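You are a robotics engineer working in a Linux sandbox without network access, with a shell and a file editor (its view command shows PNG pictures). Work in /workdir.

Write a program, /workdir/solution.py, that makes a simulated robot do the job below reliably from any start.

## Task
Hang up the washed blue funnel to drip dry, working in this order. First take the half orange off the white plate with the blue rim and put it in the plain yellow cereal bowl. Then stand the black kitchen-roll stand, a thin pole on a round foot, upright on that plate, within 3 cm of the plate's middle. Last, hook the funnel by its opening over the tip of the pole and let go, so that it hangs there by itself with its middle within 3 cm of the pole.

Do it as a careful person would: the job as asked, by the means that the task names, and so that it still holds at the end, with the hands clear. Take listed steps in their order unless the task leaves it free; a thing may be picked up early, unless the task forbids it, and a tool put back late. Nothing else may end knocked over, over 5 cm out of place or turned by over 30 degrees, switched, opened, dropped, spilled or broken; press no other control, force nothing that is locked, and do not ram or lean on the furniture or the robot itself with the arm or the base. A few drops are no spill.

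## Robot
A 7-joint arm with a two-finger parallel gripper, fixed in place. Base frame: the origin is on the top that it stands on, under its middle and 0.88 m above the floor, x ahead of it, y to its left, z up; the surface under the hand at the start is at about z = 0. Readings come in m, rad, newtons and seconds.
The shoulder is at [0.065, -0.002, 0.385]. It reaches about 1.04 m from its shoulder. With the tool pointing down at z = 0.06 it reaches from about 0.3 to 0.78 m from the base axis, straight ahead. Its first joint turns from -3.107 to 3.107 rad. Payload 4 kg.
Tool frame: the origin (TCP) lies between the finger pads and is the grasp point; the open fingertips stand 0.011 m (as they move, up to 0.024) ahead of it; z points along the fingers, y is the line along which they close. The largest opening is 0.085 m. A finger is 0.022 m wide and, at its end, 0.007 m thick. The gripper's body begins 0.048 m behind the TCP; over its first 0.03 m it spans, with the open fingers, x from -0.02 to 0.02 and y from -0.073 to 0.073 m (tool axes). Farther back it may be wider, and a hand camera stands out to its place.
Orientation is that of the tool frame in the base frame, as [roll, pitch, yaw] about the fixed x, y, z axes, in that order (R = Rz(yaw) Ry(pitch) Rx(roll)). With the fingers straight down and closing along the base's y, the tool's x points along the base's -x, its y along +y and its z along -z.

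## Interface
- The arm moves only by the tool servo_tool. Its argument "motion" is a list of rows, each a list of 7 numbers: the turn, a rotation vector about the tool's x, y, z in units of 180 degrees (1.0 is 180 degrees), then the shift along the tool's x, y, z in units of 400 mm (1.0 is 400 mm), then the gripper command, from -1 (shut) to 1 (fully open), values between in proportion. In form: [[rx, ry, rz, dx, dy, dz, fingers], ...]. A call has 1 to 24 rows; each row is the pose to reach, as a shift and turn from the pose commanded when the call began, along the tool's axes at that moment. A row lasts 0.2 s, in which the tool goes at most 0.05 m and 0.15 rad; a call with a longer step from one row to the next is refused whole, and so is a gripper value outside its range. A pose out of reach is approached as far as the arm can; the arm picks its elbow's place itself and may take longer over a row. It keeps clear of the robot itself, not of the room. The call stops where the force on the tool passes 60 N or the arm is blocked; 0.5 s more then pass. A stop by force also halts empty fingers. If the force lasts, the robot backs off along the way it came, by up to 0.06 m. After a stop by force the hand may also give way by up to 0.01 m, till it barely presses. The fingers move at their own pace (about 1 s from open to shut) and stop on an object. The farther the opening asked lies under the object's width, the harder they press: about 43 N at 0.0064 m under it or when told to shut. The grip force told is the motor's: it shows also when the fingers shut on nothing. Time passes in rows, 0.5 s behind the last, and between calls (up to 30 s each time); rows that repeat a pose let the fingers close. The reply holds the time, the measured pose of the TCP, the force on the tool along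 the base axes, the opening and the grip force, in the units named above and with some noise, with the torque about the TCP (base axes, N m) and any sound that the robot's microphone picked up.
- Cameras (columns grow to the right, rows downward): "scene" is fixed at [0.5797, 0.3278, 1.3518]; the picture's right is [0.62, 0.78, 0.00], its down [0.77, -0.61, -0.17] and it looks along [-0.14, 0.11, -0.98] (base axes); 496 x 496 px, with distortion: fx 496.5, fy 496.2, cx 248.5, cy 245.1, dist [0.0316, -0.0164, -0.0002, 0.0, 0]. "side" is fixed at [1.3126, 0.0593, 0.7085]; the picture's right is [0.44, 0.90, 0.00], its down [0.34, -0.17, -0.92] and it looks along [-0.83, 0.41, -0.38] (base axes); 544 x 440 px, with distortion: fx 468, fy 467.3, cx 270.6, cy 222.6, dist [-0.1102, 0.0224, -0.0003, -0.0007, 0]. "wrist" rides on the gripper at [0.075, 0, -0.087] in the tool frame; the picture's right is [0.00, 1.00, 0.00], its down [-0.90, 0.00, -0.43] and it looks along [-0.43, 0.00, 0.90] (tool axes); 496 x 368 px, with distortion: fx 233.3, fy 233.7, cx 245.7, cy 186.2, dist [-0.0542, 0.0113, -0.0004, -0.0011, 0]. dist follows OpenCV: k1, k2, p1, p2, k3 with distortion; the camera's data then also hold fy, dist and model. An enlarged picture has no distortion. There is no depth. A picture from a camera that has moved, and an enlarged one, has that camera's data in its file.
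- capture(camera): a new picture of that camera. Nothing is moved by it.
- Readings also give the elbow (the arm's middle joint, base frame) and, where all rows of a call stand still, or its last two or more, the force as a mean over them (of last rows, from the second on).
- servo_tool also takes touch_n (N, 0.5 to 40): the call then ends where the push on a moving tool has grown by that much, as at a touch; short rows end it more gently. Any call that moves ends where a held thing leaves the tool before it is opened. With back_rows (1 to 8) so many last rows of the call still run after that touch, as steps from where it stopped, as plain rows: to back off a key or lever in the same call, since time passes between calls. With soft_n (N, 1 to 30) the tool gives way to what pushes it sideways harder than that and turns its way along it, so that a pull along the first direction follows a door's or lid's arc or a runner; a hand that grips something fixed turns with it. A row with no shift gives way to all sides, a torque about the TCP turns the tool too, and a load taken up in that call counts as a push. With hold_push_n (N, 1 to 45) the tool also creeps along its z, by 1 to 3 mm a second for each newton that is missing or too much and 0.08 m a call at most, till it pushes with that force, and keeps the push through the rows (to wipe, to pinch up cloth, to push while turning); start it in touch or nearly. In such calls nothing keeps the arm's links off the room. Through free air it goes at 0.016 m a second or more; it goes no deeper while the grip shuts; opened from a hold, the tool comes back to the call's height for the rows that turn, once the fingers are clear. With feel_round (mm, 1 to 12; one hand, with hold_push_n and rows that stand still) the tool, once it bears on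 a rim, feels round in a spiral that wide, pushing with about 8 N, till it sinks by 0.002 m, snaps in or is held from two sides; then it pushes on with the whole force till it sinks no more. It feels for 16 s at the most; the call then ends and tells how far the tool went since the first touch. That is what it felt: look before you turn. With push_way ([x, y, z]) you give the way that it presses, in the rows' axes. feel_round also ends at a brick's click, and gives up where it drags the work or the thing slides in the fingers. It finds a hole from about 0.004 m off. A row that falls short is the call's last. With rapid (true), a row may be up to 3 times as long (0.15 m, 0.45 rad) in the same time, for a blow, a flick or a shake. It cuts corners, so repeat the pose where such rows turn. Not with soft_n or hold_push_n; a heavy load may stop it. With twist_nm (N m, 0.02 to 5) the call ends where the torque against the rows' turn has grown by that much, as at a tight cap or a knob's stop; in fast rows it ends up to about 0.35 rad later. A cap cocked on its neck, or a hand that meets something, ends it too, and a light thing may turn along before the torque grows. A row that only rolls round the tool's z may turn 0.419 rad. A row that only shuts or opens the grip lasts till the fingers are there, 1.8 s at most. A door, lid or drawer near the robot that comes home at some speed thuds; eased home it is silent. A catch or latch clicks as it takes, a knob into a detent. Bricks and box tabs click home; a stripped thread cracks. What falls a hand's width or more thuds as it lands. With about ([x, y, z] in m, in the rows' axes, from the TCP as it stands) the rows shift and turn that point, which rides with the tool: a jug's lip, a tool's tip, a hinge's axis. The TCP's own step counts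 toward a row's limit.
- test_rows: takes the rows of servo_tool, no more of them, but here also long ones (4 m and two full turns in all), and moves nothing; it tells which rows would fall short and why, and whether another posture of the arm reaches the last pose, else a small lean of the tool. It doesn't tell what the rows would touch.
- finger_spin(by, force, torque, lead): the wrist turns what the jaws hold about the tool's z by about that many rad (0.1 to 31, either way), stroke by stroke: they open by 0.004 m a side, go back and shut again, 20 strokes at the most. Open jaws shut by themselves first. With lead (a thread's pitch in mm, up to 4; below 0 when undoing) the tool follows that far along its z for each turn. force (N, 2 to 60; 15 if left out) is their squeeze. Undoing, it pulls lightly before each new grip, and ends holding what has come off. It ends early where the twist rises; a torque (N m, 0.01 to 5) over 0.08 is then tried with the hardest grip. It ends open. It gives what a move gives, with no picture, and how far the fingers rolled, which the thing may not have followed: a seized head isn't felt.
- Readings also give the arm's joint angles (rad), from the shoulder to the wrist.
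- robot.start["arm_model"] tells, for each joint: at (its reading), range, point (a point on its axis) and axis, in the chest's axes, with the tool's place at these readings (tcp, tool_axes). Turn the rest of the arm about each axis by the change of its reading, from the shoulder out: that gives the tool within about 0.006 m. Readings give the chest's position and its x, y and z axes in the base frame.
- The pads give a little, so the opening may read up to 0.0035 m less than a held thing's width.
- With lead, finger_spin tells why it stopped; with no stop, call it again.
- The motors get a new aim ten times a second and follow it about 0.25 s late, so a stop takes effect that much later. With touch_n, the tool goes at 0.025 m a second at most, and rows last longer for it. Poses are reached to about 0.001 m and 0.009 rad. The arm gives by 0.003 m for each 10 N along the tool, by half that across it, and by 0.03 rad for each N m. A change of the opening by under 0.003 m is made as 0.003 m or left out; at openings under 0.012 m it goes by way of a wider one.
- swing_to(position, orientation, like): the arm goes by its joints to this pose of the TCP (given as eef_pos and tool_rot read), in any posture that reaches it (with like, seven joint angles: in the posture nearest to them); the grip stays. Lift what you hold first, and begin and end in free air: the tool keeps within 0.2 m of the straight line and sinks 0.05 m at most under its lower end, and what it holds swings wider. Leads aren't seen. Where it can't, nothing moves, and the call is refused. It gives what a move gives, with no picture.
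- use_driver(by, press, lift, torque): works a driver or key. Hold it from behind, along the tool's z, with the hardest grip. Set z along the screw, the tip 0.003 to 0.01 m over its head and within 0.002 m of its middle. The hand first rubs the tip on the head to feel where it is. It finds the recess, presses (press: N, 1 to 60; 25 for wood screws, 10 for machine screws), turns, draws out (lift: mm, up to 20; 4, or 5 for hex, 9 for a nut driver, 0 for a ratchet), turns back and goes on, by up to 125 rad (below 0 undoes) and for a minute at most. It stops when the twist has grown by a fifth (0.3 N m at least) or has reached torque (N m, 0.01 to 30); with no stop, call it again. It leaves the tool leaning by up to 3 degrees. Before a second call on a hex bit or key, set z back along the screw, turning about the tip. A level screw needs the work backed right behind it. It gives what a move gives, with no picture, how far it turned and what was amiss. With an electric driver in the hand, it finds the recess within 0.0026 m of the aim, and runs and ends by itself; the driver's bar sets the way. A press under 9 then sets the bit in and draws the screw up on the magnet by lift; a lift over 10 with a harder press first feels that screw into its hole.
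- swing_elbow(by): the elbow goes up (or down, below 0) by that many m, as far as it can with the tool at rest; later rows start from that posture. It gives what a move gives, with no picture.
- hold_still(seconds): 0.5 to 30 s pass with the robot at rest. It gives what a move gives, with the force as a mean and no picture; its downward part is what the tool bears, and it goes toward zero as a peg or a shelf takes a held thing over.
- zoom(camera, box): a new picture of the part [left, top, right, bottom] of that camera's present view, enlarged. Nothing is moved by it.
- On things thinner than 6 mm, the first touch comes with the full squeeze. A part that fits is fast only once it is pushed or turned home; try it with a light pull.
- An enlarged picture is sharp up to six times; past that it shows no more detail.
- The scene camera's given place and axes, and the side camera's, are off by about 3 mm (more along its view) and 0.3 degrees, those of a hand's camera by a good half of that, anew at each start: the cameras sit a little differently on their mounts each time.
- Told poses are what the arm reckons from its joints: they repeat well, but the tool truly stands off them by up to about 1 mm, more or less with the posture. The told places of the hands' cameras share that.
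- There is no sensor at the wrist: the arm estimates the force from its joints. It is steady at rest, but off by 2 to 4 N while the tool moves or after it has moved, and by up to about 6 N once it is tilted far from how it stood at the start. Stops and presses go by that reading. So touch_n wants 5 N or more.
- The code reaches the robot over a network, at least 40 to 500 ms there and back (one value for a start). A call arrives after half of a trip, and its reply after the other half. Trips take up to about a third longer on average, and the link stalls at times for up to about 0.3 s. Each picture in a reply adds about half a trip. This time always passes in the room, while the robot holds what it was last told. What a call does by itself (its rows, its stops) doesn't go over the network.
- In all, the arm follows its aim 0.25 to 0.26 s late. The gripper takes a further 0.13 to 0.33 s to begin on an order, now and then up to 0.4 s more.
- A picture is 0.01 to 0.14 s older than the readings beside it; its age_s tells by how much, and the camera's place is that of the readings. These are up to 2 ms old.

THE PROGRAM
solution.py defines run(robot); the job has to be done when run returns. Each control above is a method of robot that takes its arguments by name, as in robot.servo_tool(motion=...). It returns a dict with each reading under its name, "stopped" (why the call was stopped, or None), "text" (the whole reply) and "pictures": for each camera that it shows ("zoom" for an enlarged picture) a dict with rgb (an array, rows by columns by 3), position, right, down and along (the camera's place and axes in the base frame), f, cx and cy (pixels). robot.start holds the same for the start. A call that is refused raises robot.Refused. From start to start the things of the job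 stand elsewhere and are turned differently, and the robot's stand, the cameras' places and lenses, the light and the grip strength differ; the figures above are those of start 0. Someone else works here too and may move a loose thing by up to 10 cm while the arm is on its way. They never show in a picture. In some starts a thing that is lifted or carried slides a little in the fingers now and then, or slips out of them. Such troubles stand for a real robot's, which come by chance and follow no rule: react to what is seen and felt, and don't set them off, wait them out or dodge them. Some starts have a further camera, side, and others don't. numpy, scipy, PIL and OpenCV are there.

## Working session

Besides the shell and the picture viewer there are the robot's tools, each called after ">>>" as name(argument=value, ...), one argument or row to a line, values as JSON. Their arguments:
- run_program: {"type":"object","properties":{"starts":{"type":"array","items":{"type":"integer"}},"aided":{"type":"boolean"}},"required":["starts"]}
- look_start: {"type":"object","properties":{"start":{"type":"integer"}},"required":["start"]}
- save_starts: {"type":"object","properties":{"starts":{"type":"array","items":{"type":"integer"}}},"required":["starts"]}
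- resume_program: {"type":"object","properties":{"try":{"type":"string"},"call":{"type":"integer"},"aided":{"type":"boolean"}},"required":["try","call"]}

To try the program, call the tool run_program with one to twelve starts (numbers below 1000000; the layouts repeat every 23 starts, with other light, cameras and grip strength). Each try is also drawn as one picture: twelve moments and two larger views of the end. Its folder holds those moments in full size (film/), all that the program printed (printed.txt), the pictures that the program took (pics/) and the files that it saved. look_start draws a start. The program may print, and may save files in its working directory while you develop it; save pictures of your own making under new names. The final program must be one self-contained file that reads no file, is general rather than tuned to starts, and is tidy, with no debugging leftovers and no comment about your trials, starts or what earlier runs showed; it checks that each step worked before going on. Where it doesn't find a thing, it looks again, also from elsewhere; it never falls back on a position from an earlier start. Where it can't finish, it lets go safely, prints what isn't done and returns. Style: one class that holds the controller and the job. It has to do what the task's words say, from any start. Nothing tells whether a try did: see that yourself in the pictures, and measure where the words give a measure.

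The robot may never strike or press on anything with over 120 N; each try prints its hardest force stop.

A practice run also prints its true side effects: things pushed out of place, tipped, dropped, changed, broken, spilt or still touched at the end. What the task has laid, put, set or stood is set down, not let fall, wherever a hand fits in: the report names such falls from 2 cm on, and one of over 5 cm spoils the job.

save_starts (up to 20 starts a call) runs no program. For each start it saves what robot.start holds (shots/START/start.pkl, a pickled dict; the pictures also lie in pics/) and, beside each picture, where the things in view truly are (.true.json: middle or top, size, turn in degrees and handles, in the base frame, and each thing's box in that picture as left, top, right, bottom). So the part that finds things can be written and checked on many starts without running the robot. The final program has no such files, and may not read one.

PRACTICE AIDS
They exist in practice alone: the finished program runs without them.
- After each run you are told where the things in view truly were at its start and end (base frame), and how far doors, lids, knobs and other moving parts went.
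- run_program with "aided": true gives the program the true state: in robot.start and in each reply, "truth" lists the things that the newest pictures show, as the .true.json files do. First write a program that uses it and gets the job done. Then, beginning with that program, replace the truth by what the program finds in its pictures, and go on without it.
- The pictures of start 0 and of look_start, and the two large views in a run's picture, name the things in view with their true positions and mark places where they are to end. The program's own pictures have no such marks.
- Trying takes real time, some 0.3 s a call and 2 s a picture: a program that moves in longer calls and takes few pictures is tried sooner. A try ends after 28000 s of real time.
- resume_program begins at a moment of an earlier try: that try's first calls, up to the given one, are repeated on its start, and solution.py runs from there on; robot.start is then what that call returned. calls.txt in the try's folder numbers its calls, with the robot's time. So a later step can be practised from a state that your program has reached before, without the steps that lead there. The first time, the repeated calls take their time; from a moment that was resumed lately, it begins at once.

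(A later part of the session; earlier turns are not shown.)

```bash
cd /workdir; for s in 5 2 22 15; do echo "=== $s"; awk '/> pick \(orange\)/{c++} c>=1' runs/009_start$s/trace.txt | grep -v 'true \(side\|roll\|funnel\|bowl\)' | awk '/fingers \(0.0000/{f=1} f' | head -$([ $s = 15 ] && echo 48 || echo 26) | cut -c1-220; done
```

```text
=== 5
  #36 t51.2 fingers (0.0000)  -> None [0.2176, 0.1893, 0.0264] w 0.0655 F [-0.1, -1.1, 1.2]
 #37 t52.4 move ([0.2176 0.1893 0.0564],z[-0.04 -0.05 -1.  ],0.0200)  -> False [0.2172, 0.1901, 0.056] w 0.0649 F [0.8, -1.1, 0.2]
      true orange half [0.219, 0.192, 0.051] 1
 #38 t52.4 check_load ()  -> view ([-0.0002 -0.0007  0.0241],[-4.1e-03 -6.0e-04 -1.0e+00]) slide 0.0061 ([0.2156 0.1891 0.032 ],[0.039  0.0507 0.998 ])
 #39 t54.8 move ([0.2172 0.1901 0.18  ],z[-0.04 -0.05 -1.  ],0.0200)  -> False [0.2178, 0.1904, 0.1796] w 0.0649 F [1.2, -0.6, -0.1]
 #40 t57.1 move ([0.2178 0.1904 0.42  ],z[-0.05 -0.06 -1.  ])  -> False [0.2171, 0.1899, 0.4204] w 0.0649 F [1.4, -1.3, 0.3]
STOP time: 60.1
eef_pos: [0.4897, 0.4411, 0.4215]
tool_rot: [3.133, -0.37, 0.824]
contact_force: [0.3, 1.1, 1.3]
ft_torque: [-0.34, -0.03, -0.08]
grip_width: 0.012
gripper_force: 1.5
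joint angles: [0.731, 0.483, -0.11, 1.244, 0.066, 1.047, -0.019]
elbow: [0.209, 0.126, 0.7578]
joints allow a turn about the tool's z of: [3.665, -3.491]
chest position: [-0.0, -0.0001, 0.3847]
chest axes: [[1.0, 0.0, 0.0], [0.0, 1.0, 0.0], [0.0, 0.0, 1.0]]
heard: thud
stopped in row 10: the held thing left the tool; the commanded pose is now the measured one
  ! move ([0.6304 0.5704 0.42  ],z[ 0.4   0.4  -0.83]) RuntimeError('the orange has slipped out of the fingers')
 ! put_orange_in_bowl () RuntimeError('the orange has slipped out of the fingers')
> recover ()
 #43 t63.7 fingers (0.0850)  -> None [0.4895, 0.441, 0.4214] w 0.0851 F [0.2, 1.1, 1.0]
 #44 t64.8 move ([0.4895 0.441  0.4214],z[ 0.25  0.26 -0.93],0.0200)  -> False [0.4895, 0.441, 0.4214] w 0.0851 F [0.1, 1.0, 1.0]
 > search ((orange))
=== 2
  #34 t49.5 fingers (0.0000)  -> None [0.2907, -0.0188, 0.0268] w 0.066 F [1.4, 0.0, -0.9]
 #35 t50.7 move ([ 0.2907 -0.0188  0.0568],z[-0.12  0.01 -0.99],0.0200)  -> False [0.2913, -0.0186, 0.0565] w 0.066 F [0.2, 1.4, -2.6]
      true orange half [0.29, -0.019, 0.054] 0
 #36 t50.7 check_load ()  -> view ([-0.001  -0.001   0.0235],[-0.1005  0.0072 -0.9949]) slide 0.0053 ([ 0.2875 -0.0173  0.0333],[ 0.0227 -0.0086  0.9997])
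 #37 t53.0 move ([ 0.2913 -0.0186  0.18  ],z[-0.12  0.01 -0.99],0.0200)  -> False [0.2905, -0.0184, 0.1802] w 0.066 F [-0.1, 1.1, -3.2]
 #38 t56.8 move ([ 0.8703 -0.0216  0.18  ],z[ 0.56 -0.01 -0.83])  -> False [0.8709, -0.0203, 0.1799] w 0.0635 F [0.4, 1.8, -2.0]
      true orange half [0.876, -0.021, 0.172] 41
 #39 t56.8 check_load ()  -> view ([-0.0012 -0.0007  0.032 ],[-8.320e-02 -6.000e-04 -9.965e-01]) slide 0.0138 ([ 0.8881 -0.02    0.1529],[-0.6328  0.0145  0.7742])
 #39 t56.8 notice (view,bowl,0.4000)  -> True ([ 1.0323 -0.0203  0.    ],[0. 0. 1.])
 #39 t56.8 release_pose (([-0.0012 -0.0007  0.032 ],[-8.320e-02 -6.000e-04 -9.965e-01]))  -> ([ 1.0223 -0.0201  0.0628],z[ 0.79 -0.02 -0.62]) 
STOP time: 59.5
eef_pos: [1.0208, -0.0206, 0.1202]
tool_rot: [3.137, -0.904, -0.019]
contact_force: [1.5, 3.1, -2.0]
ft_torque: [-0.23, 0.34, -0.3]
grip_width: 0.0145
gripper_force: 0.0
joint angles: [-0.059, 1.517, -0.229, 0.384, 0.365, 0.349, -0.148]
elbow: [0.4791, -0.03, 0.4089]
joints allow a turn about the tool's z of: [3.316, -3.316]
chest position: [-0.0, -0.0001, 0.3848]
chest axes: [[1.0, 0.0, 0.0], [0.0, 1.0, 0.0], [0.0, 0.0, 1.0]]
stopped in row 7: the held thing left the tool; the commanded pose is now the measured one
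  ! move ([ 1.0223 -0.0201  0.1228],z[ 0.79 -0.02 -0.62]) RuntimeError('the orange has slipped out of the fingers')
 ! put_orange_in_bowl () RuntimeError('the orange has slipped out of the fingers')
> recover ()
=== 22
  #32 t50.4 fingers (0.0000)  -> None [0.2196, 0.1906, 0.0265] w 0.066 F [1.7, 0.6, -0.8]
 #33 t51.6 move ([0.2196 0.1906 0.0565],z[-0.03 -0.04 -1.  ],0.0200)  -> False [0.2195, 0.1909, 0.0569] w 0.066 F [1.0, 3.0, -1.8]
      true orange half [0.219, 0.191, 0.055] 0
 #34 t51.6 check_load ()  -> view ([-0.001   0.0011  0.0189],[ 0.0104 -0.0048 -0.9999]) slide 0.0009 ([0.2191 0.1886 0.0381],[0.0341 0.0541 0.998 ])
 #35 t54.4 move ([0.2195 0.1909 0.18  ],z[-0.03 -0.04 -1.  ],0.0200)  -> False [0.2197, 0.1899, 0.1796] w 0.066 F [1.0, 3.5, -1.6]
STOP time: 58.2
eef_pos: [0.5798, 0.6134, 0.1813]
tool_rot: [-3.138, -0.601, 0.864]
contact_force: [0.5, 1.4, 1.8]
ft_torque: [-0.31, 0.21, -0.14]
grip_width: 0.0528
gripper_force: 0.6
joint angles: [0.799, 1.04, -0.148, 1.084, 0.258, 0.431, -0.173]
elbow: [0.3163, 0.2559, 0.598]
joints allow a turn about the tool's z of: [3.665, -3.665]
chest position: [0.0001, -0.0002, 0.3849]
chest axes: [[1.0, 0.0, 0.0], [0.0, 1.0, 0.0], [0.0, 0.0, 1.0]]
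stopped in row 15: the held thing left the tool; the commanded pose is now the measured one
  ! move ([0.5789 0.614  0.18  ],z[ 0.36  0.43 -0.83]) RuntimeError('a move was stopped: stopped in row 15: the held thing left the tool; the commanded pose is now the measured one')
 ! put_orange_in_bowl () RuntimeError('a move was stopped: stopped in row 15: the held thing left the tool; the commanded pose is now the measured one')
> recover ()
 #38 t62.0 fingers (0.0850)  -> None [0.5799, 0.6135, 0.1811] w 0.0852 F [0.7, 1.8, 1.3]
 #39 t63.9 move ([0.5799 0.6135 0.2711],z[ 0.36  0.43 -0.82],0.0200)  -> False [0.58, 0.6126, 0.2719] w 0.0852 F [0.4, 2.4, 0.4]
 > search ((orange))
  #40 t65.6 move ([0.58   0.6126 0.42  ],z[ 0.36  0.43 -0.82])  -> False [0.5797, 0.6134, 0.4197] w 0.0852 F [0.8, 1.8, 1.7]
  #41 t68.3 move ([0.3514 0.3428 0.48  ],z[ 0.31  0.37 -0.88])  -> False [0.3515, 0.3423, 0.4801] w 0.0852 F [1.0, 2.9, 2.4]
=== 15
  #34 t50.0 fingers (0.0000)  -> None [0.2192, 0.1907, 0.0263] w 0.0661 F [-0.3, 0.0, 0.5]
 #35 t51.2 move ([0.2192 0.1907 0.0563],z[-0.05 -0.05 -1.  ],0.0200)  -> False [0.219, 0.1906, 0.0559] w 0.0661 F [0.2, 0.1, 0.5]
      true orange half [0.219, 0.191, 0.054] 0
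 #36 t51.2 check_load ()  -> view ([-0.0011 -0.      0.0214],[-0.0104 -0.0033 -0.9999]) slide 0.0034 ([0.2173 0.1887 0.0347],[0.0356 0.0466 0.9983])
 #37 t54.1 move ([0.219  0.1906 0.18  ],z[-0.04 -0.05 -1.  ],0.0200)  -> False [0.2193, 0.1907, 0.1802] w 0.0636 F [-0.1, 1.0, -0.6]
STOP time: 55.8
eef_pos: [0.3305, 0.2924, 0.1799]
tool_rot: [-3.141, -0.11, 0.85]
contact_force: [1.2, -0.7, 0.1]
ft_torque: [0.35, 0.19, 0.16]
grip_width: 0.014
gripper_force: 1.3
joint angles: [0.649, 0.51, -0.227, 2.089, 0.251, 0.456, -0.213]
elbow: [0.226, 0.1191, 0.7529]
joints allow a turn about the tool's z of: [4.189, -4.189]
chest position: [-0.0002, -0.0001, 0.3848]
chest axes: [[1.0, 0.0, 0.0], [0.0, 1.0, 0.0], [0.0, 0.0, 1.0]]
heard: thud
stopped in row 5: the held thing left the tool; the commanded pose is now the measured one
  ! move ([0.6383 0.5722 0.18  ],z[ 0.4   0.4  -0.83]) RuntimeError('the orange has slipped out of the fingers')
 ! put_orange_in_bowl () RuntimeError('the orange has slipped out of the fingers')
> recover ()
 #40 t59.5 fingers (0.0850)  -> None [0.3303, 0.2923, 0.1797] w 0.0851 F [1.2, -0.5, -0.2]
 #41 t61.3 move ([0.3303 0.2923 0.2697],z[ 0.07  0.08 -0.99],0.0200)  -> False [0.3308, 0.2922, 0.2703] w 0.0851 F [0.9, -0.8, 0.2]
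 > search ((orange))
  #42 t62.9 move ([0.3308 0.2922 0.42  ],z[ 0.07  0.08 -0.99])  -> False [0.33, 0.2922, 0.4196] w 0.0851 F [1.3, -1.1, -0.3]
  #43 t64.5 move ([0.3653 0.3303 0.48  ],z[ 0.33  0.35 -0.88])  -> False [0.3661, 0.3306, 0.4806] w 0.0851 F [2.1, -0.2, 1.4]
      true orange half [0.309, 0.268, 0.026] 16
  #44 t64.5 notice (view,orange)  -> True ([0.3036 0.264  0.    ],[0. 0. 1.])
> put_orange_in_bowl ()
 > clear_the_way ()
  #44 t64.5 release_pose (([0.    0.    0.018],[-0. -0. -1.]))  -> ([0.7478 0.6805 0.0621],z[ 0.58  0.57 -0.59]) 
 > pick (orange)
  #45 t66.1 fingers (0.0850)  -> None [0.3659, 0.3306, 0.4806] w 0.0851 F [2.0, -0.2, 1.5]
  #46 t69.0 move ([0.3036 0.264  0.108 ],z[ 0.  0. -1.])  -> False [0.3032, 0.2634, 0.107] w 0.0851 F [0.4, -0.9, 0.8]
      true orange half [0.309, 0.268, 0.026] 16
  #47 t69.0 notice (view,orange,0.4000)  -> True ([0.3051 0.2629 0.    ],[0. 0. 1.])
  #48 t70.1 move ([0.3051 0.2629 0.088 ],z[ 0.  0. -1.])  -> False [0.3051, 0.2637, 0.0885] w 0.0851 F [-0.9, -1.2, -0.7]
  #49 t73.7 move ([0.3051 0.2629 0.018 ],z[ 0.  0. -1.]) {'guarded': True} -> False [0.3054, 0.2625, 0.0178] w 0.0851 F [0.8, -1.2, 0.6]
      true orange half [0.309, 0.268, 0.026] 16
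  #50 t73.7 notice (view,orange,0.4000)  -> False ([0.3051 0.2629 0.    ],[0. 0. 1.])
  #51 t75.6 move ([0.3051 0.2629 0.108 ],z[ 0.  0. -1.])  -> False [0.3057, 0.2628, 0.1084] w 0.0851 F [0.5, -0.8, 0.3]
  #52 t76.6 move ([0.3051 0.2629 0.108 ],z[ 0.  0. -1.])  -> False [0.3044, 0.2629, 0.1081] w 0.0851 F [0.2, -1.1, 0.8]
      true orange half [0.309, 0.268, 0.026] 16
  #53 t76.6 notice (view,orange,0.4000)  -> True ([0.3051 0.2627 0.    ],[0. 0. 1.])
  #54 t77.8 move ([0.3051 0.2627 0.088 ],z[ 0.  0. -1.])  -> False [0.305, 0.2628, 0.0875] w 0.0851 F [0.5, -1.0, -0.3]
  #55 t81.3 move ([0.3051 0.2627 0.018 ],z[ 0.  0. -1.]) {'guarded': True} -> False [0.3061, 0.2622, 0.0184] w 0.0851 F [-0.2, -1.5, 1.5]
      true orange half [0.309, 0.268, 0.026] 16
```

```bash
cd /workdir; cat > t15.py <<'E'
import sys,glob,pickle,numpy as np
from scipy.spatial.transform import Rotation as Rot
N={'orange half':'orange','roll stand':'stand','funnel':'funnel'}
for d in sorted(sum([glob.glob(a+'*') for a in sys.argv[1:]],[])):
    st,log=pickle.load(open(d+'/log.pkl','rb')); out=[]; cur=None
    for n,k,v in log:
        if 'eef_pos' in v:
            st=v
            if n=='servo_tool':
                shut=k['motion'][-1][6]<-.9
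                if shut and cur is None: cur=dict(t=v['time'],s='',z=None,name='?',w=v['grip_width'])
                if cur and v['stopped'] and 'left the tool' in v['stopped']: cur['s']+=' LOST@%.0f'%(v['time']-cur['t'])
                elif cur and shut and abs(v['grip_width']-cur['w'])>.0006: cur['s']+=' w%.1f@%.0f'%(1000*v['grip_width'],v['time']-cur['t']); cur['w']=v['grip_width']
                if not shut and cur: out.append('%s(%.0fs)%s'%(cur['name'],v['time']-cur['t'],cur['s'])); cur=None
        elif cur:
            p=np.array(st['eef_pos']); T=[t for t in v.get('truth',[]) if t['name'] in N]
            if not T: continue
            t=min(T,key=lambda t:np.linalg.norm((t['centre']-p)[:2])+.1*abs(t['centre'][2]-p[2])); cur['name']=N[t['name']]
            z=np.linalg.norm(t['centre']-p) if cur['name']!='orange' else (t['centre']-p)@Rot.from_euler('xyz',st['tool_rot']).as_matrix()[:,2]
            if cur['z'] is None: cur['z']={'orange':.001,'stand':.114,'funnel':.0397}[cur['name']]
            if z-cur['z']>.0025: cur['s']+=' +%.0f@%.0f'%(1000*(z-cur['z']),st['time']-cur['t']); cur['z']=z
    print(d[5:],' | '.join(out))
E
python3 t15.py runs/008 runs/009; grep -v '  true' runs/009_start5/trace.txt | sed -n '/clear_the_way/,/LOST/p' | grep -n 'parking\|pick\|set_down\|notice' | head -30 | cut -c1-160
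```

```text
008_start0 stand(12s) | orange(15s) | stand(18s) | funnel(23s)
008_start6 stand(12s) | orange(17s) | stand(19s)
009_start1 stand(9s) | orange(16s) | stand(19s) | funnel(21s)
009_start10 stand(11s) +16@1 | orange(15s) | stand(9s) +10@1 +31@3 | stand(17s) +4@3 | funnel(19s)
009_start12 stand(13s) | orange(17s) | stand(22s) | funnel(24s)
009_start14 stand(11s) | orange(15s) w64.4@7 +3@7 | stand(18s) | funnel(20s)
009_start15 stand(12s) | orange(10s) w63.6@4 LOST@6
009_start18 stand(7s) | orange(14s) | stand(16s) | funnel(19s)
009_start2 stand(12s) | orange(13s) w63.5@7 +8@7 LOST@10 | stand(17s) +3@7 | funnel(8s) w15.5@1 +34@1 | funnel(20s) w17.5@12 +3@12
009_start20 stand(13s) | orange(15s) | stand(19s) | funnel(21s) +3@1
009_start22 stand(11s) | orange(12s) LOST@8 | orange(14s) +5@1 | stand(18s) | funnel(21s)
009_start4 stand(9s) | orange(17s) | stand(20s) | funnel(22s)
009_start5 stand(13s) +18@3 | orange(12s) w64.9@1 +4@1 LOST@9 | orange(15s) w59.6@7 +14@7 | stand(18s) +3@11 +3@12 | funnel(20s)
009_start7 stand(14s) | orange(20s) | stand(24s) | funnel(26s)
3:  #4 t9.6 parking (stand,arr)  -> [0.5217 0.3003 0.    ] 
4:  > pick (stand)
7:   #7 t14.2 notice (view,stand,0.4000)  -> True ([0.3824 0.4404 0.    ],[0. 0. 1.])
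10:   #10 t19.1 notice (view,stand,0.4000)  -> True ([0.3822 0.4395 0.    ],[0. 0. 1.])
12:  #11 t21.7 parking (stand,arr)  -> [0.5222 0.2995 0.    ] 
26:  > set_down ([0.5222 0.2995 0.    ])
30:  #27 t36.6 notice (view,stand,0.4000)  -> True ([0.522  0.3006 0.    ],[0. 0. 1.])
31: > pick (orange)
36:  #32 t44.3 notice (view,orange,0.4000)  -> True ([0.2174 0.1901 0.0075],[0. 0. 1.])
39:  #35 t49.1 notice (view,orange,0.4000)  -> True ([0.2174 0.19   0.0075],[0. 0. 1.])
66:  #46 t66.6 notice (view,orange)  -> True ([0.4665 0.4159 0.    ],[0. 0. 1.])
70: > pick (orange)
74:  #50 t72.8 notice (view,orange,0.4000)  -> True ([0.466 0.415 0.   ],[0. 0. 1.])
77:  #53 t77.7 notice (view,orange,0.4000)  -> True ([0.466  0.4148 0.    ],[0. 0. 1.])
84: #59 t86.9 notice (view,bowl,0.4000)  -> True ([0.7407 0.6826 0.    ],[0. 0. 1.])
89: #62 t92.8 notice (view,bowl,0.4000)  -> True ([0.7419 0.6831 0.    ],[0. 0. 1.])
93: #66 t98.5 notice (view,bowl,0.4000)  -> True ([0.7421 0.6833 0.    ],[0. 0. 1.])
95: > pick (stand)
100:  #71 t106.9 notice (view,stand,0.4000)  -> True ([0.5221 0.3006 0.    ],[0. 0. 1.])
103:  #74 t111.8 notice (view,stand,0.4000)  -> True ([0.5216 0.3003 0.    ],[0. 0. 1.])
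107: #77 t115.5 notice (view,plate,0.4000)  -> False ([0.2181 0.1909 0.    ],[0. 0. 1.])
126: #94 t128.4 notice (view,plate,0.4000)  -> True ([0.2175 0.19   0.    ],[0. 0. 1.])
127: > set_down ([0.2175 0.19   0.0075])
131: #98 t134.8 notice (view,plate,0.4000)  -> True ([0.2174 0.1904 0.    ],[0. 0. 1.])
132: #98 t134.8 notice (view,stand,0.4000)  -> True ([0.2175 0.1901 0.0075],[0. 0. 1.])
134: > pick (funnel)
139:  #103 t143.0 notice (view,funnel,0.4000)  -> True ([0.5637 0.5084 0.    ],[0. 0. 1.])
142:  #106 t147.9 notice (view,funnel,0.4000)  -> True ([0.5636 0.5083 0.    ],[0. 0. 1.])
153: #115 t160.3 notice (view,stand,0.4000)  -> True ([0.218  0.1928 0.0075],[0. 0. 1.])
157: > set_down ([0.218  0.1928 0.2415])
```

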